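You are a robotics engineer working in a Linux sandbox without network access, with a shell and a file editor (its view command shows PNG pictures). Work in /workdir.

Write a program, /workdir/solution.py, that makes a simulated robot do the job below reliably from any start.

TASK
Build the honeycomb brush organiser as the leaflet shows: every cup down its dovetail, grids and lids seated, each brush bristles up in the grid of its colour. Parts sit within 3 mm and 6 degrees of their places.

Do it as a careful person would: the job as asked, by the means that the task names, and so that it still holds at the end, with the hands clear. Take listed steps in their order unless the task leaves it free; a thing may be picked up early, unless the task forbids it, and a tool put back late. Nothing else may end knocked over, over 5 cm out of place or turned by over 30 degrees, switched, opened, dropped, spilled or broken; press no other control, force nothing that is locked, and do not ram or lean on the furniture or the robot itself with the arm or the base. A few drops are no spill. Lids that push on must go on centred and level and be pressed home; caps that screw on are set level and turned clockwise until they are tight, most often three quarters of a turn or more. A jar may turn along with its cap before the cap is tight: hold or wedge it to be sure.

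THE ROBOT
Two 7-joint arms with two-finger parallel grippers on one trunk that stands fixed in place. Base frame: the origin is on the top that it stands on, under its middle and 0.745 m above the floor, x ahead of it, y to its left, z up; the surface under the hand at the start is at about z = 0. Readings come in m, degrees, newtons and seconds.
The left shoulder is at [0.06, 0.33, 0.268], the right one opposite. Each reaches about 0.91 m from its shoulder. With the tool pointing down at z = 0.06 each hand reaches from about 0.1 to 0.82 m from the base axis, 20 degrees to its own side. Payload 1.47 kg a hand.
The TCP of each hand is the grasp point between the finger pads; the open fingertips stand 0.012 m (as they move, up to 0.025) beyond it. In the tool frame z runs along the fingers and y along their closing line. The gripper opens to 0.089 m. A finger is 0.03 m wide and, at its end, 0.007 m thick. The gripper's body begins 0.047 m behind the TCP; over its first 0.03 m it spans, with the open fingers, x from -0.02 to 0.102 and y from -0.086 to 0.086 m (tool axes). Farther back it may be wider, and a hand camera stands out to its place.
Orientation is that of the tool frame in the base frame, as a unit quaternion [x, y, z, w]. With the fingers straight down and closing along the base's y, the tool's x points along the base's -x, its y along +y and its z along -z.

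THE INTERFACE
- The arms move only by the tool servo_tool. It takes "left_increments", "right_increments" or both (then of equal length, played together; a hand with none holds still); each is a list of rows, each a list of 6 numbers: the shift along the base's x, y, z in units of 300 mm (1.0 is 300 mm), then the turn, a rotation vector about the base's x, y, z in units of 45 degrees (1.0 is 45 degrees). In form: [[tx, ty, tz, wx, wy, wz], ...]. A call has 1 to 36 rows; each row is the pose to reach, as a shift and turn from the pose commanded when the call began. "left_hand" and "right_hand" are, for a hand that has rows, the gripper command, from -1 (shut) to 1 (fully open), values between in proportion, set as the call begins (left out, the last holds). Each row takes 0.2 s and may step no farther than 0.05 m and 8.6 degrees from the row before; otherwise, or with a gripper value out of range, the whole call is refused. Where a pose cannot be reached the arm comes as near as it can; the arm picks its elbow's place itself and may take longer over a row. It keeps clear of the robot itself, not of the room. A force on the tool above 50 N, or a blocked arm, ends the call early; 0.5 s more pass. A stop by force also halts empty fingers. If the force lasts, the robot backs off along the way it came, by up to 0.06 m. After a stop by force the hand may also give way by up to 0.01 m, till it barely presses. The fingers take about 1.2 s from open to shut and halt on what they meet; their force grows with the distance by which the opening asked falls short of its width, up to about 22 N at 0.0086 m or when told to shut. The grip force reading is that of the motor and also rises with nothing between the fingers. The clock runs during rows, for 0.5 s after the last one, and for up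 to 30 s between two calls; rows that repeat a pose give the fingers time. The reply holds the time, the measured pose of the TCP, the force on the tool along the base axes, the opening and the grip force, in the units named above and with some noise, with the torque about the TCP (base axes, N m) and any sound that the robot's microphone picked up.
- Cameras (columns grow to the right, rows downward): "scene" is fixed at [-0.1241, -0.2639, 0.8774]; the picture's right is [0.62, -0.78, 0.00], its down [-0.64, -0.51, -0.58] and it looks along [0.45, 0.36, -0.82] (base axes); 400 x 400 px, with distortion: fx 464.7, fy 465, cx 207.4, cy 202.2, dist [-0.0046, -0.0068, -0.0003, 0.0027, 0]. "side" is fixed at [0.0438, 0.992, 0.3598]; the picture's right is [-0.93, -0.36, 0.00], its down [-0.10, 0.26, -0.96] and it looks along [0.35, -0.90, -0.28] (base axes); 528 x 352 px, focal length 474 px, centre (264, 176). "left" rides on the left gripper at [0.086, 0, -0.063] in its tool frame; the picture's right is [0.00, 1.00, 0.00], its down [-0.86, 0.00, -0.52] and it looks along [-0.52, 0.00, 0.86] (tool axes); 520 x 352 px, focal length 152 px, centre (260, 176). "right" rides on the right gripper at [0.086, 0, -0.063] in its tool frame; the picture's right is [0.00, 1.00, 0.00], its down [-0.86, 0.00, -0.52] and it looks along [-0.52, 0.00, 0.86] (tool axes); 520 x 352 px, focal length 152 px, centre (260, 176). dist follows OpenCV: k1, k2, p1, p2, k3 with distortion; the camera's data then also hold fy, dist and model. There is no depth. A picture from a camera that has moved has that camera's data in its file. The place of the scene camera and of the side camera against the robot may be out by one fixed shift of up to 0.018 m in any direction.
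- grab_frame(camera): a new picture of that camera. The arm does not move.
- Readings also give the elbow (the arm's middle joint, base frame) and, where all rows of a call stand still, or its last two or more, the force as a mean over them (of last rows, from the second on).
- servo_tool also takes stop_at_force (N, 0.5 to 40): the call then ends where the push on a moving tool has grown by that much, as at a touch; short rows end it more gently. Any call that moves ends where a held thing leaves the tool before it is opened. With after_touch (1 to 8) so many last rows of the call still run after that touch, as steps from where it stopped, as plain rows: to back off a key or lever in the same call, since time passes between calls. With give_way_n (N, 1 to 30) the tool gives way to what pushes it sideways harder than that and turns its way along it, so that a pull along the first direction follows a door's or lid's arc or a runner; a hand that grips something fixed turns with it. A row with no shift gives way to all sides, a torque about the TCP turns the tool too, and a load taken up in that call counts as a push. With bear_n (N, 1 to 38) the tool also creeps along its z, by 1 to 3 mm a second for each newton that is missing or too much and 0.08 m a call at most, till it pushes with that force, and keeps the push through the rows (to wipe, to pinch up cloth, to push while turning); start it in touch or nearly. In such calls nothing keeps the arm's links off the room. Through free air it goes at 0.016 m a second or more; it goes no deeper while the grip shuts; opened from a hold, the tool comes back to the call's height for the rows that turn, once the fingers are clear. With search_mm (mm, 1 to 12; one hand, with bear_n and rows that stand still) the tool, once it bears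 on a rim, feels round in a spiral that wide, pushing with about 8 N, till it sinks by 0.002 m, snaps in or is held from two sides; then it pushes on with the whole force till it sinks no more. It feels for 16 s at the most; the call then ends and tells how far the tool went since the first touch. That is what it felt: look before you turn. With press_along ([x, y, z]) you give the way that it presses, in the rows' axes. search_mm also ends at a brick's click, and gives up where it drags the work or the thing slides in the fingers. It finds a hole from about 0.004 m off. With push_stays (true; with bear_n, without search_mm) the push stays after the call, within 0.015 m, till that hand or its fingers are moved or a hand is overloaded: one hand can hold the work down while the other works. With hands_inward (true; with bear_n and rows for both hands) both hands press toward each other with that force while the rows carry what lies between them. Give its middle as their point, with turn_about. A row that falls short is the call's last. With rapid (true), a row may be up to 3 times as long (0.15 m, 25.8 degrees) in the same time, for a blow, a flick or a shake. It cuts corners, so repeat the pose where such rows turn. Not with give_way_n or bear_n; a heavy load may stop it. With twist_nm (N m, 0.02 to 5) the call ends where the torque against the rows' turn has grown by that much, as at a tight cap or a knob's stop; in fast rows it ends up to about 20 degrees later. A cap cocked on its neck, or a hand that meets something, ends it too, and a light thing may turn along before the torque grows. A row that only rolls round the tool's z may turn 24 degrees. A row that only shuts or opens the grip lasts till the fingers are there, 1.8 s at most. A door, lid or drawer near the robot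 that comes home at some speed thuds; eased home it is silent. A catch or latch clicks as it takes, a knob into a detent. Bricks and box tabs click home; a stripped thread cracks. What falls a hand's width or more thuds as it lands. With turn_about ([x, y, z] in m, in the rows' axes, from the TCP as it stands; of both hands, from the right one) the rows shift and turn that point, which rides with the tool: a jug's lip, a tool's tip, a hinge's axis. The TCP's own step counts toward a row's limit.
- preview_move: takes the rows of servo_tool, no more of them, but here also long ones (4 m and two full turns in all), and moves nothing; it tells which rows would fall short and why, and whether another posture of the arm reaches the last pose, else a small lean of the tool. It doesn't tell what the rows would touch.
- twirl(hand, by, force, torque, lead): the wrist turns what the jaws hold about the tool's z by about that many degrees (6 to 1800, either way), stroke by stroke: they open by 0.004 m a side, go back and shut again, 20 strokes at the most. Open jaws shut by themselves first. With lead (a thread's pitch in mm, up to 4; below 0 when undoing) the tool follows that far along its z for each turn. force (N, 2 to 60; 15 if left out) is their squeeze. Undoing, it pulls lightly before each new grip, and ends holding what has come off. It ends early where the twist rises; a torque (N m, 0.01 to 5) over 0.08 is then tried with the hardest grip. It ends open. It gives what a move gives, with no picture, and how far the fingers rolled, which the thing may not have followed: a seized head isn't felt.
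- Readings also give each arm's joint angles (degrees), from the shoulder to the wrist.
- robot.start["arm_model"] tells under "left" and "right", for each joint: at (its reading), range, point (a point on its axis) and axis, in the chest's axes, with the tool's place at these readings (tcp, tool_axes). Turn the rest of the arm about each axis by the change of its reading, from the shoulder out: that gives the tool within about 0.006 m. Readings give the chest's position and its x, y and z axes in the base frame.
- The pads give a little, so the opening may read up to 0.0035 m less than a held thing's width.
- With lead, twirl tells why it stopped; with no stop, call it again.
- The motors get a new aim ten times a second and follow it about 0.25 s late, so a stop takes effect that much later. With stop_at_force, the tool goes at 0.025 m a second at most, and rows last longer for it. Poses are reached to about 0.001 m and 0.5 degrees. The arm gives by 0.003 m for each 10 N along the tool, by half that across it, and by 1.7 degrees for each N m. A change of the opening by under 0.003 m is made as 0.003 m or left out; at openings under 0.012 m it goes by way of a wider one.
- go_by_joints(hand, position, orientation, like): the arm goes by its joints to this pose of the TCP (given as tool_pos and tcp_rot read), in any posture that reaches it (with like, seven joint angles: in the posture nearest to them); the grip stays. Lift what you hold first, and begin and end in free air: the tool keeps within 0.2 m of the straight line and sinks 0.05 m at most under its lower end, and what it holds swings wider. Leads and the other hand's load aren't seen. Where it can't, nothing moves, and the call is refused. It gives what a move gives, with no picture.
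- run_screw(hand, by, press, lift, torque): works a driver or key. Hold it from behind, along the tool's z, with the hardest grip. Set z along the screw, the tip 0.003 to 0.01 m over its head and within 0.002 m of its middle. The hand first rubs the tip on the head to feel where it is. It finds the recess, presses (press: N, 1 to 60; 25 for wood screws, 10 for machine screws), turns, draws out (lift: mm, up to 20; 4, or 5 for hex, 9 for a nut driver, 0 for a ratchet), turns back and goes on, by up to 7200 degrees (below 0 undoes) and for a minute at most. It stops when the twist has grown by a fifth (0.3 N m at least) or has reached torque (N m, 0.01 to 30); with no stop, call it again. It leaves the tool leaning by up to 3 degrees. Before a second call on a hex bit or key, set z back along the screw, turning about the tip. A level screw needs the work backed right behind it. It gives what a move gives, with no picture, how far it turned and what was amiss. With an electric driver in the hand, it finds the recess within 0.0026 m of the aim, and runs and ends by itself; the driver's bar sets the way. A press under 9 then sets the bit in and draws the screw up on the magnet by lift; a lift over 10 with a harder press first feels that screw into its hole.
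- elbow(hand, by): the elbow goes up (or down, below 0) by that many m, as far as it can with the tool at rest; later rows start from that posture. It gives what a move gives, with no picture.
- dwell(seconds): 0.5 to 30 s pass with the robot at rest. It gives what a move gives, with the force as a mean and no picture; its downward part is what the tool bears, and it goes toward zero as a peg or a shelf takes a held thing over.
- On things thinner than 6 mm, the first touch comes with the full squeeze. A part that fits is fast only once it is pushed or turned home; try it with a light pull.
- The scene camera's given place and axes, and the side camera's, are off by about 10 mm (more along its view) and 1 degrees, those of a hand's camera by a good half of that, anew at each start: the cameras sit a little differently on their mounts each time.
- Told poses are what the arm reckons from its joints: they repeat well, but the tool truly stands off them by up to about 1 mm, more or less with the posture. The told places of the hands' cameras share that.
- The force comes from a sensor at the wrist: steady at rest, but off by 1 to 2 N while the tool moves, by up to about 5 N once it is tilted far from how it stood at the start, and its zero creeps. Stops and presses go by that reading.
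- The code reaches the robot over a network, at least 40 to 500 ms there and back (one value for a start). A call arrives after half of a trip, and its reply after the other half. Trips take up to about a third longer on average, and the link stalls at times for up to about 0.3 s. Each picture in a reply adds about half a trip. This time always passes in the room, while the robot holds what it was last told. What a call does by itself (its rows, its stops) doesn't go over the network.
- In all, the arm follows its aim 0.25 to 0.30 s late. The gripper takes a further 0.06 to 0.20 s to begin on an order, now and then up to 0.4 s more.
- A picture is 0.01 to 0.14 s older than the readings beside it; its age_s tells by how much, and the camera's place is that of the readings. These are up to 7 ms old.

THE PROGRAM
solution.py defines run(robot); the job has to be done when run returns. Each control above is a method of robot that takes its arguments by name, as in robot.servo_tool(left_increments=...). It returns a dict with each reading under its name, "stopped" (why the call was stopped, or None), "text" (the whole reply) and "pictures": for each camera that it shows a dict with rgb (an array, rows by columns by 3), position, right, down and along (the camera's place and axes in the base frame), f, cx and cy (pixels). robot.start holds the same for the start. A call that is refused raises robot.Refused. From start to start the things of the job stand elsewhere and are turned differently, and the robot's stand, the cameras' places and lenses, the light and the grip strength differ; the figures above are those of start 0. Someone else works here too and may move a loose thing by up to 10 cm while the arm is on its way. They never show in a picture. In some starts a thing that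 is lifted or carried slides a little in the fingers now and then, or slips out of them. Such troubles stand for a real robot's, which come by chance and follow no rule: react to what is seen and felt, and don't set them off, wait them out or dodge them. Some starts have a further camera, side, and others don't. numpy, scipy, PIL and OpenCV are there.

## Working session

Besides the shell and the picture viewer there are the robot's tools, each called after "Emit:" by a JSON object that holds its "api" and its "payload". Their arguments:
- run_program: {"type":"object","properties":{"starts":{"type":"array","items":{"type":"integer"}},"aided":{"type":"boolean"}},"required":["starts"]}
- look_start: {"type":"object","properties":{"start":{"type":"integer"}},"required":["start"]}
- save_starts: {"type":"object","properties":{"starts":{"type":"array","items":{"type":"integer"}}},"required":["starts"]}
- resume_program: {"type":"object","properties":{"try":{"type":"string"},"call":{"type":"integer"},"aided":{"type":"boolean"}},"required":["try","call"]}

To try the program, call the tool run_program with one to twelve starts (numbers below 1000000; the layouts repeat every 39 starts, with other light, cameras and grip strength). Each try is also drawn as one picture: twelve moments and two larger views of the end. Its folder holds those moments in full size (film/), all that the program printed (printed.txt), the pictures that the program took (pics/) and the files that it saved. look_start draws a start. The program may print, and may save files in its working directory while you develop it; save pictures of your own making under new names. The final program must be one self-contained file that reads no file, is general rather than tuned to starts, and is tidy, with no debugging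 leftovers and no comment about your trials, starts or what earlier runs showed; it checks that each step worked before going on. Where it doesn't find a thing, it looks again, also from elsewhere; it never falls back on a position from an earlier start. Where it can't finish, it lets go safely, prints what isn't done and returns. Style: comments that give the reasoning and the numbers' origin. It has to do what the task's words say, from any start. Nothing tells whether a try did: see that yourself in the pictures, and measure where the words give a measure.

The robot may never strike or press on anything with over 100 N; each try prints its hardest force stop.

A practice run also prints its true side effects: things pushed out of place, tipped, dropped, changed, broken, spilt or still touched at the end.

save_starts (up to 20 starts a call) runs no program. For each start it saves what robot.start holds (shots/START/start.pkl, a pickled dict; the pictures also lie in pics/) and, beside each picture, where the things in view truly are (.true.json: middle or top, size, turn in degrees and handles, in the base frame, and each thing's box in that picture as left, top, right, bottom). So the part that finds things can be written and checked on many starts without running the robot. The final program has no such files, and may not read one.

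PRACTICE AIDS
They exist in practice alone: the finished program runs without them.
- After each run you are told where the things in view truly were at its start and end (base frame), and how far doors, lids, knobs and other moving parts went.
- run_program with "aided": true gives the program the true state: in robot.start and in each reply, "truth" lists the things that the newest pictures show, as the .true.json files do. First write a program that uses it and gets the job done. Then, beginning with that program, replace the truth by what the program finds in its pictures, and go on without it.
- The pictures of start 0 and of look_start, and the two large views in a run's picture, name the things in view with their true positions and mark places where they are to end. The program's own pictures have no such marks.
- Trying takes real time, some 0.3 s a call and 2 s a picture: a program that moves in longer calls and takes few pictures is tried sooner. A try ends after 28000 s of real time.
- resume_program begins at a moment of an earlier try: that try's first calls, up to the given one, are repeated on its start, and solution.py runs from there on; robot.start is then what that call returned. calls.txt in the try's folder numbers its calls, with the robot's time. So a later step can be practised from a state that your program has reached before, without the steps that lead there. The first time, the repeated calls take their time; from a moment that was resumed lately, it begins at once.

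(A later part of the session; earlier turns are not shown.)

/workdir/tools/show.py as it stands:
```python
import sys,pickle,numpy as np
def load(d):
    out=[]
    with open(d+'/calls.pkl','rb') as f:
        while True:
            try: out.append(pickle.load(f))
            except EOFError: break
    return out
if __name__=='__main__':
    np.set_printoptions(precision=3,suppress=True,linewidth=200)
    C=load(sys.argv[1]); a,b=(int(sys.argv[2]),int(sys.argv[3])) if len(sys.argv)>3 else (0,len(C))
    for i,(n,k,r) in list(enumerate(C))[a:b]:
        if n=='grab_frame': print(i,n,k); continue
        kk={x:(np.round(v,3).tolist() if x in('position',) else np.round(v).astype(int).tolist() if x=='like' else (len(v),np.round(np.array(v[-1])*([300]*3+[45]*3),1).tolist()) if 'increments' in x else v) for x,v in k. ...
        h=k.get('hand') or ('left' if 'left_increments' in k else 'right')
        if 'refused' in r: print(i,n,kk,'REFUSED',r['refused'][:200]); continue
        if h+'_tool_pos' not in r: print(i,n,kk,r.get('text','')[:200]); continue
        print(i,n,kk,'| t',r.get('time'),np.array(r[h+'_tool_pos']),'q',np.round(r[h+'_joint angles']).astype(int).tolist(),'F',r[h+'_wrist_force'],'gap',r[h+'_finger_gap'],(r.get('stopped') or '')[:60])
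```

Emit:
{"api": "run_program", "payload": {"starts": [0,3,5,6]}}

```text
start 0: the program ran to its end; ended at 181 s after 129 calls; force stops 0; side effects: hc cup0 is still touched; picture: runs/017_start0/film.png
truly, at the start (base frame, m): honeycomb stand middle [0.273, 0.141, 0.036], turned -90.0 degrees; tall hexagon cup middle [0.22, 0.326, 0.051], turned -122.0 degrees; black brush grid middle [0.395, -0.012, 0.022], turned -156.0 degrees; black eye brush middle [0.365, -0.116, 0.088], turned -90.0 degrees; black eye brush middle [0.408, -0.161, 0.088], turned -90.0 degrees; black eye brush middle [0.365, -0.206, 0.088], turned -90.0 degrees; tall hexagon cup middle [0.359, 0.294, 0.05], turned -36.0 degrees; purple brush grid middle [0.317, -0.075, 0.022], turned -90.0 degrees; purple cheek brush middle [0.408, -0.116, 0.088], turned -90.0 degrees; purple cheek brush middle [0.365, -0.161, 0.088], turned -90.0 degrees; purple cheek brush middle [0.408, -0.206, 0.088], turned -90.0 degrees; medium hexagon cup middle [0.282, 0.434, 0.043], turned 4.0 degrees; hexagon lid middle [0.213, -0.001, 0.02], turned 67.0 degrees; medium hexagon cup middle [0.362, 0.446, 0.043], turned -88.0 degrees; hexagon lid middle [0.226, -0.13, 0.022], turned 59.0 degrees; low hexagon cup middle [0.239, 0.515, 0.032], turned 121.0 degrees
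truly, at the end (base frame, m): honeycomb stand middle [0.273, 0.141, 0.036], turned -90.0 degrees; tall hexagon cup middle [0.525, 0.176, 0.322], turned 32.0 degrees; black brush grid middle [0.395, -0.012, 0.022], turned -156.0 degrees; black eye brush middle [0.365, -0.116, 0.088], turned -90.0 degrees; black eye brush middle [0.408, -0.161, 0.088], turned -90.0 degrees; black eye brush middle [0.365, -0.206, 0.088], turned -90.0 degrees; tall hexagon cup middle [0.315, 0.166, 0.058], turned 30.0 degrees; purple brush grid middle [0.317, -0.075, 0.022], turned -90.0 degrees; purple cheek brush middle [0.408, -0.116, 0.088], turned -90.0 degrees; purple cheek brush middle [0.365, -0.161, 0.088], turned -90.0 degrees; purple cheek brush middle [0.408, -0.206, 0.088], turned -90.0 degrees; medium hexagon cup middle [0.282, 0.434, 0.043], turned 4.0 degrees; hexagon lid middle [0.213, -0.001, 0.02], turned 67.0 degrees; medium hexagon cup middle [0.362, 0.446, 0.043], turned -88.0 degrees; hexagon lid middle [0.226, -0.13, 0.022], turned 59.0 degrees; low hexagon cup middle [0.239, 0.515, 0.032], turned 121.0 degrees
 142, 0, 63, 159] 2
   REFUSED go_by_joints it found no way there; nothing moved
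Setback: the left arm cannot swing there: it found no way there; nothing moved.
170 travel left (0.319 0.114 0.223 y124 t180) [12, -28, 25, 142, 13, 65, 148] 2
   REFUSED go_by_joints it found no way there; nothing moved
Setback: the left arm cannot swing there: it found no way there; nothing moved.
171 travel left (0.319 0.114 0.223 y124 t180) [68, -28, -25, 142, -13, 65, 171] 2
   REFUSED go_by_joints it found no way there; nothing moved
Setback: the left arm cannot swing there: it found no way there; nothing moved.
172 put down tall (0.408 0.248 0.000 y45 t0)
172 travel left (0.408 0.248 0.223 y-89 t180) [13, -21, 0, 139, 0, 62, 28] 2
   REFUSED go_by_joints it found no way there; nothing moved
Setback: the left arm cannot swing there: it found no way there; nothing moved.
176 put down tall (0.407 0.250 0.000 y0 t0)
176 travel left (0.407 0.250 0.223 y-44 t180) [13, -22, 0, 139, 0, 62, -17] 1
   REFUSED go_by_joints it found no way there; nothing moved
Setback: the left arm cannot swing there: it found no way there; nothing moved.
177 put down tall (0.410 0.247 0.000 y90 t0)
177 travel left (0.410 0.247 0.223 y-134 t180) [13, -21, 0, 139, 0, 62, 73] 1
   REFUSED go_by_joints it found no way there; nothing moved
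Setback: the left arm cannot swing there: it found no way there; nothing moved.
178 put down tall (0.408 0.252 0.000 y-45 t0)
178 travel left (0.408 0.252 0.223 y1 t180) [13, -22, 0, 139, 0, 62, -62] 1
   REFUSED go_by_joints it found no way there; nothing moved
Setback: the left arm cannot swing there: it found no way there; nothing moved.
179 put down tall (0.412 0.248 0.000 y135 t0)
179 travel left (0.412 0.248 0.223 y-179 t180) [13, -20, 0, 138, 0, 62, 118] 1
   REFUSED go_by_joints it found no way there; nothing moved
Setback: the left arm cannot swing there: it found no way there; nothing moved.
180 put down tall (0.410 0.253 0.000 y-90 t0)
180 travel left (0.410 0.253 0.223 y46 t180) [12, -21, 0, 139, 0, 62, -108] 1
   REFUSED go_by_joints it found no way there; nothing moved
Setback: the left arm cannot swing there: it found no way there; nothing moved.
181 put down tall (0.413 0.250 0.000 y180 t0)
181 travel left (0.413 0.250 0.223 y136 t180) [13, -20, 0, 138, 0, 62, 163] 1
   REFUSED go_by_joints it found no way there; nothing moved
Setback: the left arm cannot swing there: it found no way there; nothing moved.
DEV ABORT
calls 119 sim 181.2 real 240 cpu 33

start 3: the program ran to its end; ended at 927 s after 628 calls; force stops 0; side effects: none; picture: runs/017_start3/film.png
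truly, at the start (base frame, m): honeycomb stand middle [0.373, 0.222, 0.036], turned 9.0 degrees; tall hexagon cup middle [0.317, 0.399, 0.054], turned 98.0 degrees; black brush grid middle [0.381, 0.059, 0.022], turned -90.0 degrees; black eye brush middle [0.361, -0.007, 0.088], turned -90.0 degrees; black eye brush middle [0.404, -0.052, 0.088], turned -90.0 degrees; black eye brush middle [0.361, -0.097, 0.088], turned -90.0 degrees; tall hexagon cup middle [0.391, 0.433, 0.054], turned -173.0 degrees; purple brush grid middle [0.313, 0.034, 0.022], turned -90.0 degrees; purple cheek brush middle [0.404, -0.007, 0.088], turned -90.0 degrees; purple cheek brush middle [0.361, -0.052, 0.088], turned -90.0 degrees; purple cheek brush middle [0.404, -0.097, 0.088], turned -90.0 degrees; medium hexagon cup middle [0.293, 0.485, 0.043], turned -16.0 degrees; hexagon lid middle [0.205, 0.087, 0.02], turned 164.0 degrees; medium hexagon cup middle [0.2, 0.491, 0.039], turned 4.0 degrees; hexagon lid middle [0.218, -0.03, 0.022], turned -91.0 degrees; low hexagon cup middle [0.29, 0.599, 0.032], turned 56.0 degrees
truly, at the end (base frame, m): honeycomb stand middle [0.373, 0.222, 0.036], turned 9.0 degrees; tall hexagon cup middle [0.423, 0.229, 0.058], turned 7.0 degrees; black brush grid middle [0.427, 0.229, 0.109], turned -113.0 degrees; black eye brush middle [0.415, 0.234, 0.096], turned -53.0 degrees; black eye brush middle [0.438, 0.237, 0.096], turned 173.0 degrees; black eye brush middle [0.429, 0.216, 0.096], turned -54.0 degrees; tall hexagon cup middle [0.405, 0.183, 0.058], turned -52.0 degrees; purple brush grid middle [0.407, 0.18, 0.109], turned -109.0 degrees; purple cheek brush middle [0.41, 0.167, 0.096], turned 0.0 degrees; purple cheek brush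 middle [0.417, 0.188, 0.096], turned -70.0 degrees; purple cheek brush middle [0.394, 0.184, 0.096], turned -80.0 degrees; medium hexagon cup middle [0.392, 0.268, 0.047], turned 68.0 degrees; hexagon lid middle [0.393, 0.271, 0.087], turned -172.0 degrees; medium hexagon cup middle [0.355, 0.175, 0.047], turned -111.0 degrees; hexagon lid middle [0.341, 0.263, 0.065], turned -51.0 degrees; low hexagon cup middle [0.325, 0.214, 0.036], turned -170.0 degrees
(0.461 0.369 0.228 y121 t175) [-8, -14, 0, 132, 5, 60, -70] 1
874 travel left (0.461 0.369 0.228 y-159 t175) [-5, -16, 0, 135, -2, 56, 16] 1
877 travel left (0.461 0.369 0.228 y-79 t175) [-3, -12, 0, 130, -6, 63, 100] 1
880 world stand(0.374 0.221 0.000 y-112 t0); leaflet(0.535 0.240 -0.000 y-1 t29); black brush(0.414 0.234 0.017 y39 t0); black brush(0.428 0.215 0.017 y37 t0); purple brush(0.418 0.189 0.019 y39 t0); purple brush(0.397 0.185 0.017 y10 t0); rack(0.384 -0.052 0.000 y0 t0); tall(0.406 0.181 0.012 y129 t0)[26, -6, -5, -11, -19, -14]; tall(0.425 0.229 0.012 y-172 t0)[28, -13, -9, -2, -3, -16]; low(0.340 0.262 0.012 y-51 t0)[18, -1, -10, -11, -11, -13]; low(0.322 0.213 0.012 y9 t0)[20, -13, -9, -4, -9, -10]; medium(0.393 0.270 0.012 y-111 t0)[10, -3, -3, -8, -6, -10]; medium(0.355 0.172 0.012 y68 t0)[1, -7, -18, -16, -9, -2]; purple grid(0.408 0.180 0.095 y-110 t0); black grid(0.426 0.228 0.095 y-112 t0); lid(0.322 0.214 0.051 y-111 t0); lid(0.355 0.172 0.073 y-112 t0); lid(0.342 0.263 0.051 y-111 t0); lid(0.394 0.270 0.073 y-111 t0); black brush(0.438 0.237 0.017 y-97 t0); purple brush(0.462 0.288 0.002 y1 t88) missing []
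880 PICK purple brush (0.462 0.288 0.002 y1 t88) left grasp (-0.000 -0.025 0.124 y-90 t60) cost 1.5 0.0 0.0 to (0.410 0.167 0.015 y10 t0)
880 travel left (0.460 0.430 0.159 y91 t152) [-26, 3, 0, 126, 27, 66, -130] 1
888 sight purple brush 0.86 40 like 0.14 d(-0.3 0.4 0.3|0.0 -0.0 0.0)
890 sight purple brush 0.81 49 like 0.71 d(-0.1 0.1 0.5|-0.5 -0.0 -0.1)
893 down d(0.0 0.1 0.6|0.3 -0.1 -0.1) [0.4 1.1 1. ]
895 grip 0.0096 [-0.7  1.   0.2]
897 travel left (0.415 0.142 0.327 y100 t120) [48, 22, 0, 84, -34, 125, -38] 2
901 held purple brush 0.58 32 d(-0.3 0.3 -0.4|-0.0 -0.9 -0.1)
901 stand 0.48 276 d(0.9 -0.2 0.0|-0.0 0.0 0.6)
901 base 0.77 3 d(-0.0 -0.0 -0.0|0.0 0.0 -0.0)
904 held purple brush 0.70 32 d(0.3 0.1 -0.5|0.1 1.6 -0.2)
904 stand 0.52 360 d(-0.2 -0.7 0.0|-0.0 -0.0 -0.6)
904 base 0.59 61 d(-0.7 0.0 -0.0|0.0 -0.0 -0.1)
905 held purple brush 0.69 32 d(-0.1 0.1 -0.6|0.0 1.1 -0.1)
905 stand 0.53 359 d(0.1 0.3 0.0|-0.0 -0.0 0.0)
905 base 0.62 63 d(-0.1 0.1 0.0|0.0 -0.0 -0.0)
910 entry None d(0.4 -1.0 -0.2|-0.1 0.4 0.4) [-0.5 -0.5 -0.2]
915 lower 5 d(0.3 -0.4 0.8|0.0 0.4 0.3) [-0.4 -0.4  0.6]
920 stand 0.57 355 d(-0.1 0.1 0.0|-0.0 -0.0 0.1)
920 seated? purple brush 0.72 27 d(1.3 -0.2 0.4|-0.7 0.1 0.1)
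920 travel left (0.205 0.777 0.300 y-146 t180) [-72, -2, 0, 107, 0, 75, 0] 2
Not done: []
calls 628 sim 926.6 real 1059 cpu 51

start 5: the program ran to its end; ended at 835 s after 612 calls; force stops 0; side effects: none; picture: runs/017_start5/film.png
truly, at the start (base frame, m): honeycomb stand middle [0.346, 0.193, 0.036], turned 57.0 degrees; tall hexagon cup middle [0.345, 0.377, 0.054], turned 114.0 degrees; black brush grid middle [0.385, 0.0, 0.022], turned -90.0 degrees; black eye brush middle [0.365, -0.066, 0.088], turned -90.0 degrees; black eye brush middle [0.408, -0.111, 0.088], turned -90.0 degrees; black eye brush middle [0.365, -0.156, 0.088], turned -90.0 degrees; tall hexagon cup middle [0.455, 0.39, 0.05], turned 121.0 degrees; purple brush grid middle [0.317, -0.025, 0.022], turned -90.0 degrees; purple cheek brush middle [0.408, -0.066, 0.088], turned -90.0 degrees; purple cheek brush middle [0.365, -0.111, 0.088], turned -90.0 degrees; purple cheek brush middle [0.408, -0.156, 0.088], turned -90.0 degrees; medium hexagon cup middle [0.236, 0.476, 0.043], turned -90.0 degrees; hexagon lid middle [0.235, 0.014, 0.022], turned 101.0 degrees; medium hexagon cup middle [0.449, 0.504, 0.039], turned 116.0 degrees; hexagon lid middle [0.25, -0.075, 0.022], turned -90.0 degrees; low hexagon cup middle [0.211, 0.59, 0.03], turned -104.0 degrees
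truly, at the end (base frame, m): honeycomb stand middle [0.346, 0.193, 0.036], turned 57.0 degrees; tall hexagon cup middle [0.374, 0.235, 0.058], turned 56.0 degrees; black brush grid middle [0.376, 0.238, 0.109], turned -62.0 degrees; black eye brush middle [0.387, 0.232, 0.096], turned 6.0 degrees; black eye brush middle [0.408, -0.111, 0.088], turned -90.0 degrees; black eye brush middle [0.365, -0.156, 0.088], turned -90.0 degrees; tall hexagon cup middle [0.397, 0.192, 0.058], turned -1.0 degrees; purple brush grid middle [0.399, 0.192, 0.109], turned -61.0 degrees; purple cheek brush middle [0.399, 0.205, 0.096], turned 3.0 degrees; purple cheek brush middle [0.441, 0.319, 0.01], turned 43.0 degrees; purple cheek brush middle [0.457, 0.099, 0.012], turned -116.0 degrees; medium hexagon cup middle [0.324, 0.237, 0.047], turned 117.0 degrees; hexagon lid middle [0.295, 0.197, 0.065], turned 116.0 degrees; medium hexagon cup middle [0.37, 0.149, 0.047], turned -61.0 degrees; hexagon lid middle [0.323, 0.24, 0.087], turned -63.0 degrees; low hexagon cup middle [0.297, 0.196, 0.036], turned 176.0 degrees
urple brush 0.80 23 d(0.3 -0.8 0.3|-0.6 1.3 -0.2)
753 PICK purple brush (0.409 -0.155 0.009 y-9 t0) right grasp (0.005 -0.018 0.130 y-75 t35) cost 0.0 0.0 0.0 to (0.411 0.182 0.015 y13 t0)
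753 travel left (0.205 0.777 0.300 y-146 t180) [-72, -2, 0, 107, 0, 75, 0] 2
759 travel right (0.413 -0.197 0.223 y96 t145) [2, -17, 0, 140, 39, 66, 66] 1
764 sight purple brush 0.87 36 like 1.00 d(-0.2 0.2 -0.3|0.4 0.3 0.0)
766 sight purple brush 0.78 38 like 1.00 d(-0.2 -0.4 -0.1|0.2 -0.0 -0.0)
768 down d(0.2 0.1 0.2|-0.1 -0.0 -0.0) [ 0.2  0.  -0.5]
770 grip 0.0101 [ 0.1  0.1 -0.5]
773 travel right (0.419 0.166 0.332 y118 t145) [43, 18, 0, 85, 36, 71, 95] 1
775 held purple brush 0.79 29 d(-0.5 0.4 0.1|-0.3 -1.4 0.1)
775 stand 0.73 412 d(0.5 0.8 0.0|-0.0 -0.0 -0.1)
775 base 0.75 67 d(-0.1 0.2 0.0|-0.0 -0.0 0.0)
778 held purple brush 0.75 30 d(-0.1 0.1 0.3|0.2 -0.8 -0.2)
778 stand 0.71 406 d(-0.1 -0.4 -0.0|0.0 -0.0 0.0)
778 base 0.67 66 d(-0.0 -0.2 -0.0|-0.0 -0.0 0.2)
782 entry None d(-0.5 0.9 -0.1|0.3 -0.1 0.3) [ 0.2  0.2 -0.5]
784 lower 5 d(0.4 1.1 92.6|0.3 -0.2 0.2) [0.4 0.3 0.3]
787 entry 0 d(1.8 -0.7 -0.5|0.3 -0.2 0.2) [-0.1  0.1 -0.4]
789 lower 5 d(2.3 -0.5 92.5|0.3 -0.2 0.2) [-0.1  0.4  0.1]
792 entry 120 d(-1.1 1.4 -0.4|0.3 -0.3 -0.2) [0.2 0.3 0.1]
793 lower 5 d(-0.9 1.8 92.3|0.3 -0.1 -0.3) [-0.3  0.   0.3]
797 entry 240 d(-0.7 -1.3 0.4|0.2 -0.2 0.2) [-0.4  0.1 -0.5]
798 lower 5 d(-0.6 -1.3 92.3|0.3 -0.2 0.1) [-0.4  0.4  0.1]
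802 entry 60 d(2.0 1.5 0.6|-0.4 0.2 -0.3) [-0.1  0.1 -0.4]
803 lower 5 d(1.6 1.3 91.5|-0.2 0.2 -0.3) [ 0.   0.2 -0.2]
806 entry 180 d(-1.7 0.8 0.4|0.2 -0.2 -0.2) [ 0.3 -0.1 -0.5]
808 lower 5 d(-1.7 0.7 91.4|0.3 -0.1 -0.2) [-0.1  0.5  0. ]
810 entry 300 d(0.7 -1.5 0.1|-0.3 -0.3 0.2) [ 0.2  0.1 -0.4]
815 lower 5 d(1.4 -2.3 -2.3|-0.1 -0.1 0.3) [ 1.5 -2.2  2.7]
820 stand 0.70 344 d(0.1 0.1 0.0|0.0 -0.0 0.1)
820 seated? purple brush 0.60 25 d(2.5 -2.5 -1.5|1.0 -0.5 0.2)
Setback: the purple brush is not seated.
820 PICK purple brush (0.414 0.182 0.014 y-62 t1) right grasp (0.019 0.000 0.130 y-0 t35) cost 0.0 0.0 0.0 to (0.411 0.183 0.015 y-62 t0)
820 travel right (0.432 0.143 0.234 y115 t144) [41, 19, 0, 99, 41, 60, 82] 1
823 sight purple brush 0.54 25 like 0.14 d(-0.1 -0.2 -0.3|0.2 0.3 0.0)
824 sight purple brush 0.47 25 like 0.71 d(-1.2 -0.5 -0.1|-0.5 0.8 0.0)
828 down d(-0.3 0.6 0.4|-0.1 0.2 0.0) [ 0.2  0.4 -0.4]
830 grip 0.0000 [ 0.4  0.4 -0.3]
Setback: the purple brush is not between the fingers.
DEV ABORT
calls 612 sim 834.5 real 926 cpu 55

start 6: the program ran to its end; ended at 1004 s after 702 calls; force stops 0; side effects: hc cheek brush2 is still touched; picture: runs/017_start6/film.png
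truly, at the start (base frame, m): honeycomb stand middle [0.343, 0.207, 0.036], turned -26.0 degrees; tall hexagon cup middle [0.201, 0.379, 0.051], turned 94.0 degrees; black brush grid middle [0.385, 0.0, 0.022], turned -90.0 degrees; black eye brush middle [0.365, -0.066, 0.088], turned -90.0 degrees; black eye brush middle [0.408, -0.111, 0.088], turned -90.0 degrees; black eye brush middle [0.365, -0.156, 0.088], turned -90.0 degrees; tall hexagon cup middle [0.312, 0.554, 0.054], turned 123.0 degrees; purple brush grid middle [0.317, -0.025, 0.022], turned -90.0 degrees; purple cheek brush middle [0.408, -0.066, 0.088], turned -90.0 degrees; purple cheek brush middle [0.365, -0.111, 0.088], turned -90.0 degrees; purple cheek brush middle [0.408, -0.156, 0.088], turned -90.0 degrees; medium hexagon cup middle [0.267, 0.47, 0.043], turned 2.0 degrees; hexagon lid middle [0.212, 0.029, 0.02], turned -11.0 degrees; medium hexagon cup middle [0.374, 0.474, 0.043], turned -178.0 degrees; hexagon lid middle [0.25, -0.075, 0.022], turned -90.0 degrees; low hexagon cup middle [0.203, 0.553, 0.031], turned -142.0 degrees
truly, at the end (base frame, m): honeycomb stand middle [0.343, 0.207, 0.036], turned -26.0 degrees; tall hexagon cup middle [0.388, 0.185, 0.058], turned -27.0 degrees; black brush grid middle [0.387, 0.237, 0.109], turned -88.0 degrees; black eye brush middle [0.394, 0.226, 0.096], turned -12.0 degrees; black eye brush middle [0.374, 0.237, 0.096], turned -56.0 degrees; black eye brush middle [0.365, -0.156, 0.088], turned -90.0 degrees; tall hexagon cup middle [0.385, 0.235, 0.058], turned 32.0 degrees; purple brush grid middle [0.391, 0.184, 0.109], turned -87.0 degrees; purple cheek brush middle [0.398, 0.195, 0.096], turned -30.0 degrees; purple cheek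 brush middle [0.248, 0.081, 0.01], turned 179.0 degrees; purple cheek brush middle [0.381, 0.185, 0.298], turned 73.0 degrees; medium hexagon cup middle [0.345, 0.158, 0.047], turned -87.0 degrees; hexagon lid middle [0.341, 0.26, 0.087], turned 91.0 degrees; medium hexagon cup middle [0.341, 0.257, 0.047], turned 91.0 degrees; hexagon lid middle [0.296, 0.232, 0.065], turned -28.0 degrees; low hexagon cup middle [0.301, 0.181, 0.036], turned -149.0 degrees
.6|0.1 1.9 -0.1)
929 stand 0.38 118 d(-0.6 -1.1 -0.0|-0.0 -0.0 1.2)
929 base 0.53 6 d(0.2 -0.1 0.0|0.0 -0.0 -0.1)
932 held purple brush 0.63 37 d(-0.2 -0.0 -0.6|-0.0 2.2 0.0)
932 stand 0.46 279 d(1.5 1.6 -0.0|-0.0 -0.0 -0.4)
932 base 0.51 64 d(-0.0 -0.1 -0.0|0.0 0.0 -0.2)
933 held purple brush 0.62 36 d(-0.2 0.1 -0.3|0.0 1.8 -0.1)
933 stand 0.44 261 d(-0.5 -0.4 -0.0|-0.0 -0.0 -0.1)
933 base 0.52 66 d(-0.0 -0.0 -0.0|0.0 0.0 -0.1)
936 entry None d(-0.2 -0.3 -0.0|-0.2 -0.0 -0.1) [ 0.7 -0.6 -0.3]
938 lower 5 d(-0.2 0.1 92.5|-0.0 -0.0 -0.1) [ 0.3 -0.2  1. ]
941 entry 0 d(1.6 -1.1 -0.6|-0.1 -0.0 -0.0) [ 0.  -0.7  0. ]
943 lower 5 d(1.8 -1.3 92.5|-0.0 -0.0 -0.1) [ 0.5 -0.5  1. ]
946 entry 120 d(0.7 2.0 -0.3|0.2 -0.5 -0.2) [ 0.2 -0.4  0. ]
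947 lower 5 d(0.9 1.7 92.1|0.2 -0.5 -0.1) [ 0.2 -0.2  1. ]
950 entry 240 d(-1.5 -0.9 -0.2|-0.3 0.2 0.2) [ 0.6 -0.5 -0.1]
951 lower 5 d(-1.5 -0.9 92.0|-0.2 0.2 0.2) [ 0.2 -0.2  0.8]
955 entry 60 d(2.7 0.6 0.8|0.1 0.5 0.1) [ 0.4 -0.7 -0.3]
956 lower 5 d(2.7 0.7 92.3|0.2 0.5 0.1) [ 0.7 -0.6  0.7]
960 entry 180 d(-1.9 1.0 0.1|0.0 -0.2 -0.4) [ 0.3 -0.8  0. ]
961 lower 5 d(-1.9 1.2 91.3|0.0 -0.2 -0.4) [ 0.4 -0.5  0. ]
964 entry 300 d(-1.0 -1.9 0.6|0.1 0.5 0.1) [ 0.3 -0.3 -0.3]
967 lower 5 d(0.1 -1.7 69.1|0.2 0.5 0.1) [ 0.4 -0.3  0.3]
968 lower 12 d(0.9 -2.5 68.3|0.2 0.5 0.1) [ 0.4 -0.3  0.3]
Setback: the purple brush does not go down into its place.
971 put down purple brush (0.511 0.080 0.008 y-75 t90)
971 travel left (0.389 0.075 0.236 y-120 t149) [52, -14, 0, 135, -36, 59, 68] 1
975 held purple brush 0.54 37 d(-0.2 -0.2 -0.4|0.4 2.1 -0.7)
986 sight purple brush 0.60 33 like 0.14 d(-0.3 -6.4 -0.8|0.0 0.4 -2.7)
986 PICK purple brush (0.511 0.073 0.010 y-78 t90) left grasp (0.013 0.022 0.124 y60 t60) cost 1.5 0.4 0.0 to (0.379 0.183 0.015 y169 t0)
986 travel left (0.366 0.064 0.237 y-129 t147) [56, -18, 0, 139, -39, 58, 71] 1
989 sight purple brush 0.64 31 like 0.14 d(-0.1 -1.8 -0.3|0.0 0.2 -1.0)
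993 sight purple brush 0.54 49 like 0.14 d(-0.1 -2.0 -1.0|0.0 0.3 -0.8)
996 down d(0.4 0.2 0.4|-0.2 -0.1 -0.5) [ 0.  -0.1  0. ]
997 grip 0.0096 [ 0.1 -0.3  0.1]
1000 travel left (0.362 0.164 0.326 y49 t120) [65, -19, 0, 134, -53, 96, -56] 1
1004 held purple brush 0.42 31 d(-0.7 0.4 0.4|-0.1 -3.4 0.1)
1004   slid 0.76 35 d(10.5 0.7 6.3|0.4 -19.2 -0.7)
1004 stand 0.42 98 d(-2.2 -0.5 -0.0|0.0 -0.0 -0.4)
1004 base 0.00 0 d(0.0 0.0 0.0|0.0 0.0 0.0)
Setback: the purple brush or its place has shifted.
DEV ABORT
calls 702 sim 1003.9 real 1176 cpu 62
```

```bash
cd /workdir && cat > tools/brief.sh <<'EOF'
#!/bin/bash
# brief.sh dir : one line per part + setbacks
grep -E "Setback|PICK|search|put down|SOUND|STOP|slid|missing|slipped|entry [0-9]|Not done|ABORT|calls |seated\?" $1/printed.txt | sed -E 's/world stand.*missing/world missing/; s/ grasp \([^y]*/ g(/; s/ to \(.*//' | cut -c1-${2:-120}
EOF
chmod +x tools/brief.sh; for s in 3 5 6; do echo == $s; tools/brief.sh runs/017_start$s | grep -v "PICK tall\|PICK medium\|PICK low\|PICK lid\|seated? \(tall\|medium\|low\|lid\)"; done
```

```text
== 3
71 world missing ['black brush']
106 world missing []
360 PICK purple grid (0.313 0.033 0.007 y30 t1) left g(y0 t0) cost 0.0 0.4 0.3
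392 seated? purple grid 0.65 73 d(0.2 0.2 -1.1|0.7 0.0 0.8)
392 PICK black grid (0.381 0.058 0.007 y30 t0) left g(y-30 t0) cost 0.0 0.2 0.3
423 seated? black grid 0.65 72 d(1.9 -0.5 1.3|-1.3 -0.1 0.8)
441   slid 0.62 30 d(-2.1 0.6 -0.1|0.1 3.0 0.8)
518 PICK black brush (0.362 -0.097 0.008 y0 t0) left g(y-105 t35) cost 0.0 0.0 0.0
554 seated? black brush 0.55 27 d(0.3 0.4 0.6|-1.4 -0.2 -0.5)
554 PICK purple brush (0.362 -0.052 0.009 y17 t0) left g(y180 t35) cost 0.0 0.0 0.8
Setback: the purple brush does not go down into its place.
602 seated? purple brush 0.73 25 d(1.0 -0.2 0.2|0.5 0.3 0.2)
602 PICK black brush (0.361 -0.007 0.008 y0 t0) left g(y90 t35) cost 0.0 0.0 0.0
636 seated? black brush 0.53 26 d(-0.2 0.3 1.9|1.1 0.3 0.5)
636 PICK black brush (0.403 -0.050 0.008 y-0 t1) left g(y180 t35) cost 0.0 0.0 0.7
670 entry 0 d(1.6 0.6 0.1|-0.2 0.2 0.1) [-1.4  1.4  0.4]
680 seated? black brush 0.56 27 d(1.2 0.7 1.7|0.0 1.1 0.2)
680 PICK purple brush (0.406 -0.007 0.009 y21 t0) left g(y165 t35) cost 0.0 0.0 0.1
709 entry 0 d(0.8 -1.3 0.2|-0.2 -0.2 0.1) [-0.5 -0.4 -0.2]
714 entry 120 d(0.6 1.4 -0.4|-0.3 -0.0 -0.1) [-0.6 -0.4 -0.6]
719 entry 240 d(-2.4 -0.6 0.1|-0.3 -0.0 -0.1) [-0.5 -0.6 -0.3]
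724 entry 60 d(2.0 0.1 0.4|0.2 0.1 -0.0) [-0.4 -0.3 -0.4]
729 entry 180 d(-1.6 1.3 1.0|0.2 0.1 -0.0) [-0.5 -0.5 -0.4]
734 entry 300 d(-1.1 -1.3 -0.2|0.2 0.1 -0.0) [-0.3 -0.5 -0.3]
Setback: the purple brush does not go down into its place.
754 entry 0 d(0.9 -1.8 0.1|-0.0 0.0 -0.0) [-0.2 -0.4 -0.1]
759 entry 120 d(1.1 1.0 0.9|0.0 0.0 -0.1) [-0.4 -0.7 -0.2]
763 entry 240 d(-2.7 0.0 0.1|-0.0 -0.0 0.4) [-0.7 -0.3 -0.5]
Setback: the purple brush does not go down into its place.
781 entry 0 d(0.7 -1.6 -0.0|0.1 0.0 0.0) [-0.5 -0.7 -0.3]
786 entry 120 d(1.0 1.8 -0.7|0.2 0.1 0.1) [-0.4 -0.9  0.2]
791 entry 240 d(-1.5 -0.1 -0.1|0.2 0.1 0.1) [-0.6 -0.6 -0.3]
794 entry 60 d(1.6 -0.2 -0.2|0.2 0.1 0.1) [-0.7 -0.8 -0.6]
798 entry 180 d(-0.9 1.6 -0.0|-0.0 0.0 -0.1) [-0.4 -0.8 -0.5]
Setback: the purple brush does not go down into its place.
805 put down purple brush (0.460 0.289 0.008 y105 t90)
819 PICK purple brush (0.405 -0.095 0.009 y-0 t1) left g(y180 t35) cost 0.0 0.0 0.1
853 seated? purple brush 0.57 27 d(1.0 -1.0 0.5|0.5 0.6 -0.0)
853 PICK purple brush (0.462 0.288 0.010 y106 t90) left g(y165 t60) cost 1.5 0.0 0.0
Setback: the purple brush or something beside it stopped the fingers.
880 world missing []
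880 PICK purple brush (0.462 0.288 0.002 y1 t88) left g(y-90 t60) cost 1.5 0.0 0.0
920 seated? purple brush 0.72 27 d(1.3 -0.2 0.4|-0.7 0.1 0.1)
Not done: []
calls 628 sim 926.6 real 1059 cpu 51
== 5
65 world missing ['black brush']
100 world missing []
155   slid 0.47 69 d(-1.3 -0.3 2.4|-0.5 -1.9 -0.3)
157   slid 0.42 72 d(-0.5 1.2 -1.3|-0.2 9.1 0.3)
Setback: something is in the way of the tall.
Setback: something is in the way of the tall.
Setback: something is in the way of the tall.
176 put down tall (0.190 0.107 0.000 y90 t0)
Setback: the tall is not where it was.
196 world missing []
Setback: the low is not where it was.
349 world missing []
369   slid 0.57 85 d(-1.2 0.4 -0.6|0.7 4.5 0.3)
414 PICK purple grid (0.317 -0.024 0.008 y30 t1) left g(y-30 t0) cost 0.0 0.2 0.3
444 seated? purple grid 0.67 68 d(1.0 0.3 1.1|0.2 0.7 1.1)
444 PICK black grid (0.385 0.000 0.007 y30 t1) left g(y-30 t0) cost 0.0 0.3 0.3
476 seated? black grid 0.68 68 d(2.3 0.8 2.0|-0.7 -0.7 0.1)
Setback: the black grid is not seated.
476 PICK black grid (0.377 0.238 0.097 y-63 t1) left g(y0 t0) cost 0.0 0.0 0.3
500 entry 0 d(0.7 1.6 0.2|-0.2 0.1 -0.2) [ 0.  -0.7 -0.5]
506 entry 120 d(-2.5 -0.1 -0.2|0.2 -0.1 -0.2) [-0.1 -0.4 -0.4]
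512 entry 240 d(0.4 -1.0 -0.3|-0.4 0.2 0.3) [-0.2 -0.5 -0.4]
519 entry 60 d(-0.8 1.6 0.3|0.2 0.1 -0.2) [-0.2 -0.6 -0.5]
526 seated? black grid 0.63 65 d(0.9 -0.5 0.1|0.1 1.0 -1.0)
627 PICK black brush (0.365 -0.066 0.008 y6 t0) left g(y180 t35) cost 0.0 0.0 0.1
663 seated? black brush 0.59 26 d(0.1 0.2 0.4|-0.4 -0.4 0.1)
663 PICK purple brush (0.365 -0.110 0.008 y1 t1) left g(y180 t35) cost 0.0 0.0 0.8
Setback: something is in the way of the purple brush.
Setback: something is in the way of the purple brush.
Setback: something is in the way of the purple brush.
705 put down purple brush (0.497 0.263 0.008 y135 t90)
719 PICK purple brush (0.408 -0.065 0.009 y12 t0) left g(y165 t35) cost 0.0 0.0 0.8
753 seated? purple brush 0.80 23 d(0.3 -0.8 0.3|-0.6 1.3 -0.2)
753 PICK purple brush (0.409 -0.155 0.009 y-9 t0) right g(y-75 t35) cost 0.0 0.0 0.0
787 entry 0 d(1.8 -0.7 -0.5|0.3 -0.2 0.2) [-0.1  0.1 -0.4]
792 entry 120 d(-1.1 1.4 -0.4|0.3 -0.3 -0.2) [0.2 0.3 0.1]
797 entry 240 d(-0.7 -1.3 0.4|0.2 -0.2 0.2) [-0.4  0.1 -0.5]
802 entry 60 d(2.0 1.5 0.6|-0.4 0.2 -0.3) [-0.1  0.1 -0.4]
806 entry 180 d(-1.7 0.8 0.4|0.2 -0.2 -0.2) [ 0.3 -0.1 -0.5]
810 entry 300 d(0.7 -1.5 0.1|-0.3 -0.3 0.2) [ 0.2  0.1 -0.4]
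820 seated? purple brush 0.60 25 d(2.5 -2.5 -1.5|1.0 -0.5 0.2)
Setback: the purple brush is not seated.
820 PICK purple brush (0.414 0.182 0.014 y-62 t1) right g(y-0 t35) cost 0.0 0.0 0.0
Setback: the purple brush is not between the fingers.
DEV ABORT
calls 612 sim 834.5 real 926 cpu 55
== 6
72 world missing []
Setback: the tall does not go down into its place.
393 PICK black grid (0.385 0.000 0.007 y30 t1) left g(y-30 t0) cost 0.0 0.3 0.3
428 seated? black grid 0.64 69 d(1.3 1.1 0.7|-0.1 -0.5 0.4)
428 PICK purple grid (0.317 -0.025 0.007 y30 t1) left g(y0 t0) cost 0.0 0.4 0.3
460 seated? purple grid 0.63 69 d(0.2 0.2 0.2|0.8 1.7 0.9)
528 PICK black brush (0.366 -0.065 0.008 y-0 t0) left g(y180 t35) cost 0.0 0.0 0.1
561 seated? black brush 0.67 27 d(1.0 0.1 1.2|-0.6 0.4 -0.1)
561 PICK purple brush (0.365 -0.111 0.008 y0 t0) left g(y180 t35) cost 0.0 0.0 0.8
Setback: something is in the way of the purple brush.
Setback: something is in the way of the purple brush.
Setback: something is in the way of the purple brush.
603 put down purple brush (0.250 0.161 0.008 y-90 t90)
619 PICK purple brush (0.408 -0.065 0.010 y18 t0) left g(y165 t35) cost 0.0 0.0 0.8
656 seated? purple brush 0.68 24 d(0.3 0.2 0.8|-0.6 0.7 0.4)
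656 PICK black brush (0.408 -0.108 0.008 y-2 t1) left g(y75 t35) cost 0.0 0.0 0.7
690 seated? black brush 0.45 26 d(-0.2 0.5 0.3|-0.0 1.0 -0.5)
690 PICK purple brush (0.408 -0.156 0.009 y6 t0) left g(y60 t35) cost 0.0 0.0 0.1
718 entry 0 d(0.9 -0.7 -0.3|0.1 -0.1 -0.2) [ 0.4 -0.1  0.1]
722 entry 120 d(0.7 1.7 -0.1|-0.2 0.4 0.3) [ 0.5 -0.3 -0.2]
727 entry 240 d(-1.8 -0.8 0.2|0.2 -0.2 0.3) [ 0.6 -0.3  0.1]
732 entry 60 d(0.7 0.8 -0.6|0.1 -0.0 0.2) [ 0.6 -0.4  0.3]
737 entry 180 d(-1.6 2.0 0.0|-0.3 -0.4 -0.2) [ 0.5 -0.3 -0.1]
740 entry 300 d(-0.3 -1.8 -0.1|0.1 0.0 -0.2) [ 0.4 -0.4  0.1]
Setback: the purple brush does not find its way in.
758 entry 0 d(1.4 -0.9 -0.2|0.2 0.0 -0.1) [ 0.2 -0.3  0.1]
763 entry 120 d(0.7 2.2 0.5|-0.1 0.1 -0.0) [ 0.5 -0.6 -0.3]
768 entry 240 d(-0.9 -0.1 -0.5|0.0 0.2 0.5) [ 0.4 -0.4  0.1]
772 entry 60 d(1.3 0.7 -0.2|0.3 -0.3 -0.1) [ 0.5 -0.4  0. ]
777 entry 180 d(-1.3 0.9 0.7|-0.1 0.1 -0.0) [ 0.4 -0.5  0.3]
782 entry 300 d(-0.6 -1.7 -0.4|-0.1 0.1 -0.0) [ 0.2 -0.5  0.4]
Setback: the purple brush does not find its way in.
799 entry 0 d(1.4 -1.0 -0.3|0.1 -0.1 -0.3) [ 0.3 -0.4 -0.1]
804 entry 120 d(-0.0 2.3 0.8|-0.4 -0.2 0.3) [ 0.  -0.5  0.2]
808 entry 240 d(-1.7 -0.6 0.1|0.1 0.1 -0.2) [ 0.3 -0.3  0.5]
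812 entry 60 d(1.8 0.5 -0.1|0.0 -0.1 0.1) [ 0.  -0.5  0.2]
816 entry 180 d(-1.8 1.2 0.0|0.0 -0.1 0.1) [ 0.  -0.6 -0.1]
820 entry 300 d(-0.2 -1.9 -0.3|0.0 0.0 0.1) [-0.1 -0.2  0. ]
Setback: the purple brush does not find its way in.
825 put down purple brush (0.470 0.449 0.008 y-150 t90)
840 PICK purple brush (0.473 0.448 0.007 y-150 t90) left g(y60 t60) cost 1.5 0.0 0.0
869 entry 0 d(2.0 -0.8 -0.0|-0.0 0.2 0.0) [ 0.4 -0.4  0. ]
874 entry 120 d(-0.0 1.6 0.8|0.3 -0.2 -0.0) [ 0.3 -0.3 -0.3]
878 entry 240 d(-1.4 -0.2 0.5|0.3 -0.2 -0.0) [ 0.3 -0.6 -0.3]
883 entry 60 d(2.3 0.7 0.2|0.3 -0.2 -0.0) [ 0.6 -0.5 -0.2]
888 entry 180 d(-1.5 0.7 0.8|0.3 -0.2 -0.0) [ 0.8 -0.7 -0.3]
893 entry 300 d(-0.1 -1.9 -0.4|0.3 -0.2 -0.0) [ 0.2 -0.3 -0.1]
Setback: the purple brush does not find its way in.
900   slid 0.66 36 d(-0.1 1.0 0.0|-1.1 -3.5 1.1)
912 entry 0 d(2.3 -1.5 -0.9|0.1 0.2 -0.1) [ 0.6 -0.8 -0.2]
917 entry 120 d(-0.1 1.6 0.8|-0.4 -0.1 0.3) [ 0.4 -0.6 -0.2]
922 entry 240 d(-0.5 -0.7 -0.4|-0.3 -0.1 -0.1) [ 0.3 -0.7  0.3]
Setback: the purple brush does not go down into its place.
941 entry 0 d(1.6 -1.1 -0.6|-0.1 -0.0 -0.0) [ 0.  -0.7  0. ]
946 entry 120 d(0.7 2.0 -0.3|0.2 -0.5 -0.2) [ 0.2 -0.4  0. ]
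950 entry 240 d(-1.5 -0.9 -0.2|-0.3 0.2 0.2) [ 0.6 -0.5 -0.1]
955 entry 60 d(2.7 0.6 0.8|0.1 0.5 0.1) [ 0.4 -0.7 -0.3]
960 entry 180 d(-1.9 1.0 0.1|0.0 -0.2 -0.4) [ 0.3 -0.8  0. ]
964 entry 300 d(-1.0 -1.9 0.6|0.1 0.5 0.1) [ 0.3 -0.3 -0.3]
Setback: the purple brush does not go down into its place.
971 put down purple brush (0.511 0.080 0.008 y-75 t90)
986 PICK purple brush (0.511 0.073 0.010 y-78 t90) left g(y60 t60) cost 1.5 0.4 0.0
1004   slid 0.76 35 d(10.5 0.7 6.3|0.4 -19.2 -0.7)
Setback: the purple brush or its place has shifted.
DEV ABORT
calls 702 sim 1003.9 real 1176 cpu 62
```

```bash
cd /workdir && sed -n '50,66p' runs/017_start0/printed.txt | cut -c1-160; ./py tools/show.py runs/017_start0 | grep -B3 -A3 REFUSED | head -24 | cut -c1-260
```

```text
122 PICK tall (0.230 0.323 0.005 y56 t14) left grasp (0.004 -0.007 0.094 y-60 t30) cost 1.6 0.6 0.0 to (0.319 0.114 0.012 y150 t0)
122 travel right (0.205 -0.777 0.300 y-2 t180) [-72, -2, 0, 107, 0, 75, 0] 3
131 travel left (0.225 0.321 0.177 y171 t164) [4, -49, 0, 162, -1, 82, 1] 1
135 sight tall 0.73 90 like 1.00 d(-0.2 1.3 0.3|0.8 -0.1 0.1)
135 rail [12, 1, -2, -14, -27, -15]
136 sight tall 0.70 97 like 1.00 d(0.0 0.0 0.7|0.1 -0.1 0.1)
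136 rail [20, 1, -2, -10, -31, -20]
139 down d(0.6 0.3 -0.4|0.3 0.2 0.3) [-0.1 -0.1  0.3]
141 grip 0.0592 [-0.2 -0.1  0.5]
   STOP 90 servo_tool stopped in row 5 (left hand): the held thing left the tool; the commanded pose is now the measured one
Setback: the left hand was stopped on its way.
The part has slipped out of the fingers.
143 travel left (0.214 0.323 0.180 y-88 t175) [10, -74, 0, 172, -5, 83, 103] 1
146 travel left (0.214 0.323 0.180 y-118 t175) [10, -79, 0, 174, -5, 83, 73] 1
148 travel left (0.214 0.323 0.180 y162 t175) [0, -84, 0, 176, 1, 84, -17] 1
150 travel left (0.214 0.323 0.180 y82 t175) [-5, -74, 0, 172, 5, 83, -103] 1
153 world stand(0.273 0.141 -0.000 y-90 t0); leaflet(0.501 0.205 0.001 y-7 t30); black brush(0.364 -0.206 0.009 y-0 t1); black brush(0.367 -0.117 0.009 y-0 t1);
107 servo_tool {'left_increments': (8, [0.4, 0.3, -36.3, 0.1, 0.3, 0.6]), 'stop_at_force': 5} | t 165.2 [0.206 0.316 0.092] q [-23, -22, 22, 162, -168, -39, -158] F [-0.2, 0.1, 0.3] gap 0.0653 
108 servo_tool {'left_increments': (1, [0.0, 0.0, 0.0, 0.0, 0.0, 0.0]), 'left_hand': -1.0} | t 167.2 [0.206 0.316 0.092] q [-23, -22, 22, 162, -168, -39, -158] F [-0.2, 0.0, 0.7] gap 0.0513 
109 servo_tool {'left_increments': (8, [0.0, 0.0, 130.6, 0.0, 0.0, 0.0])} | t 169.4 [0.206 0.316 0.223] q [-23, -37, 16, 149, -170, -67, -160] F [0.0, -0.2, -0.6] gap 0.0513 
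110 go_by_joints {'hand': 'left', 'position': [0.448, 0.113, 0.345], 'like': [2, -32, 10, 146, -102, -15, -32]} REFUSED it found no way there; nothing moved
111 servo_tool {'left_increments': (1, [0.0, 0.0, 0.0, 0.0, 0.0, 0.0]), 'left_hand': -1.0} | t 170.4 [0.206 0.316 0.223] q [-23, -37, 16, 149, -170, -67, -160] F [0.0, -0.1, -0.5] gap 0.0513 
112 go_by_joints {'hand': 'left', 'position': [0.464, 0.123, 0.342], 'like': [-9, -33, 20, 146, -97, -14, -36]} REFUSED it found no way there; nothing moved
113 servo_tool {'left_increments': (1, [0.0, 0.0, 0.0, 0.0, 0.0, 0.0]), 'left_hand': -1.0} | t 171.3 [0.206 0.316 0.223] q [-23, -37, 16, 149, -170, -67, -160] F [0.1, 0.0, -0.6] gap 0.0513 
114 go_by_joints {'hand': 'left', 'position': [0.435, 0.108, 0.359], 'like': [13, -33, 0, 146, -107, -14, -27]} REFUSED it found no way there; nothing moved
115 servo_tool {'left_increments': (1, [0.0, 0.0, 0.0, 0.0, 0.0, 0.0]), 'left_hand': -1.0} | t 172.2 [0.206 0.316 0.223] q [-23, -37, 16, 149, -170, -67, -160] F [0.0, -0.1, -0.6] gap 0.0513 
116 go_by_joints {'hand': 'left', 'position': [0.487, 0.186, 0.346], 'like': [-8, -31, 10, 145, -102, -15, -84]} | t 175.2 [0.487 0.186 0.345] q [-7, -31, 9, 145, -102, -15, -85] F [-0.2, -0.1, -0.8] gap 0.0513 
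117 go_by_joints {'hand': 'left', 'position': [0.408, 0.248, 0.223], 'like': [13, -21, 0, 139, 0, 62, 28]} REFUSED it found no way there; nothing moved
118 servo_tool {'left_increments': (1, [0.0, 0.0, 0.0, 0.0, 0.0, -0.0]), 'left_hand': -1.0} | t 176.1 [0.487 0.186 0.346] q [-7, -31, 9, 145, -102, -15, -85] F [-0.1, -0.2, -0.6] gap 0.0513 
119 go_by_joints {'hand': 'left', 'position': [0.407, 0.25, 0.223], 'like': [13, -22, 0, 139, 0, 62, -17]} REFUSED it found no way there; nothing moved
120 servo_tool {'left_increments': (1, [0.0, 0.0, 0.0, 0.0, 0.0, -0.0]), 'left_hand': -1.0} | t 177.0 [0.487 0.186 0.346] q [-7, -31, 9, 145, -102, -15, -85] F [-0.1, -0.1, -0.5] gap 0.0513 
121 go_by_joints {'hand': 'left', 'position': [0.41, 0.247, 0.223], 'like': [13, -21, 0, 139, 0, 62, 73]} REFUSED it found no way there; nothing moved
122 servo_tool {'left_increments': (1, [0.0, 0.0, 0.0, 0.0, 0.0, -0.0]), 'left_hand': -1.0} | t 177.9 [0.487 0.186 0.346] q [-7, -31, 9, 145, -102, -15, -85] F [-0.1, -0.1, -0.6] gap 0.0513 
123 go_by_joints {'hand': 'left', 'position': [0.408, 0.252, 0.223], 'like': [13, -22, 0, 139, 0, 62, -62]} REFUSED it found no way there; nothing moved
124 servo_tool {'left_increments': (1, [0.0, 0.0, 0.0, 0.0, 0.0, -0.0]), 'left_hand': -1.0} | t 178.9 [0.487 0.186 0.346] q [-7, -31, 9, 145, -102, -15, -85] F [0.0, -0.1, -0.6] gap 0.0513 
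125 go_by_joints {'hand': 'left', 'position': [0.412, 0.248, 0.223], 'like': [13, -20, 0, 138, 0, 62, 118]} REFUSED it found no way there; nothing moved
126 servo_tool {'left_increments': (1, [0.0, 0.0, 0.0, 0.0, 0.0, -0.0]), 'left_hand': -1.0} | t 179.9 [0.487 0.186 0.346] q [-7, -31, 9, 145, -102, -15, -85] F [0.0, 0.0, -0.5] gap 0.0513 
127 go_by_joints {'hand': 'left', 'position': [0.41, 0.253, 0.223], 'like': [12, -21, 0, 139, 0, 62, -108]} REFUSED it found no way there; nothing moved
128 servo_tool {'left_increments': (1, [0.0, 0.0, 0.0, 0.0, 0.0, -0.0]), 'left_hand': -1.0} | t 181.2 [0.487 0.186 0.346] q [-7, -31, 9, 145, -102, -15, -85] F [-0.1, -0.1, -0.6] gap 0.0513 
129 go_by_joints {'hand': 'left', 'position': [0.413, 0.25, 0.223], 'like': [13, -20, 0, 138, 0, 62, 163]} REFUSED it found no way there; nothing moved
```

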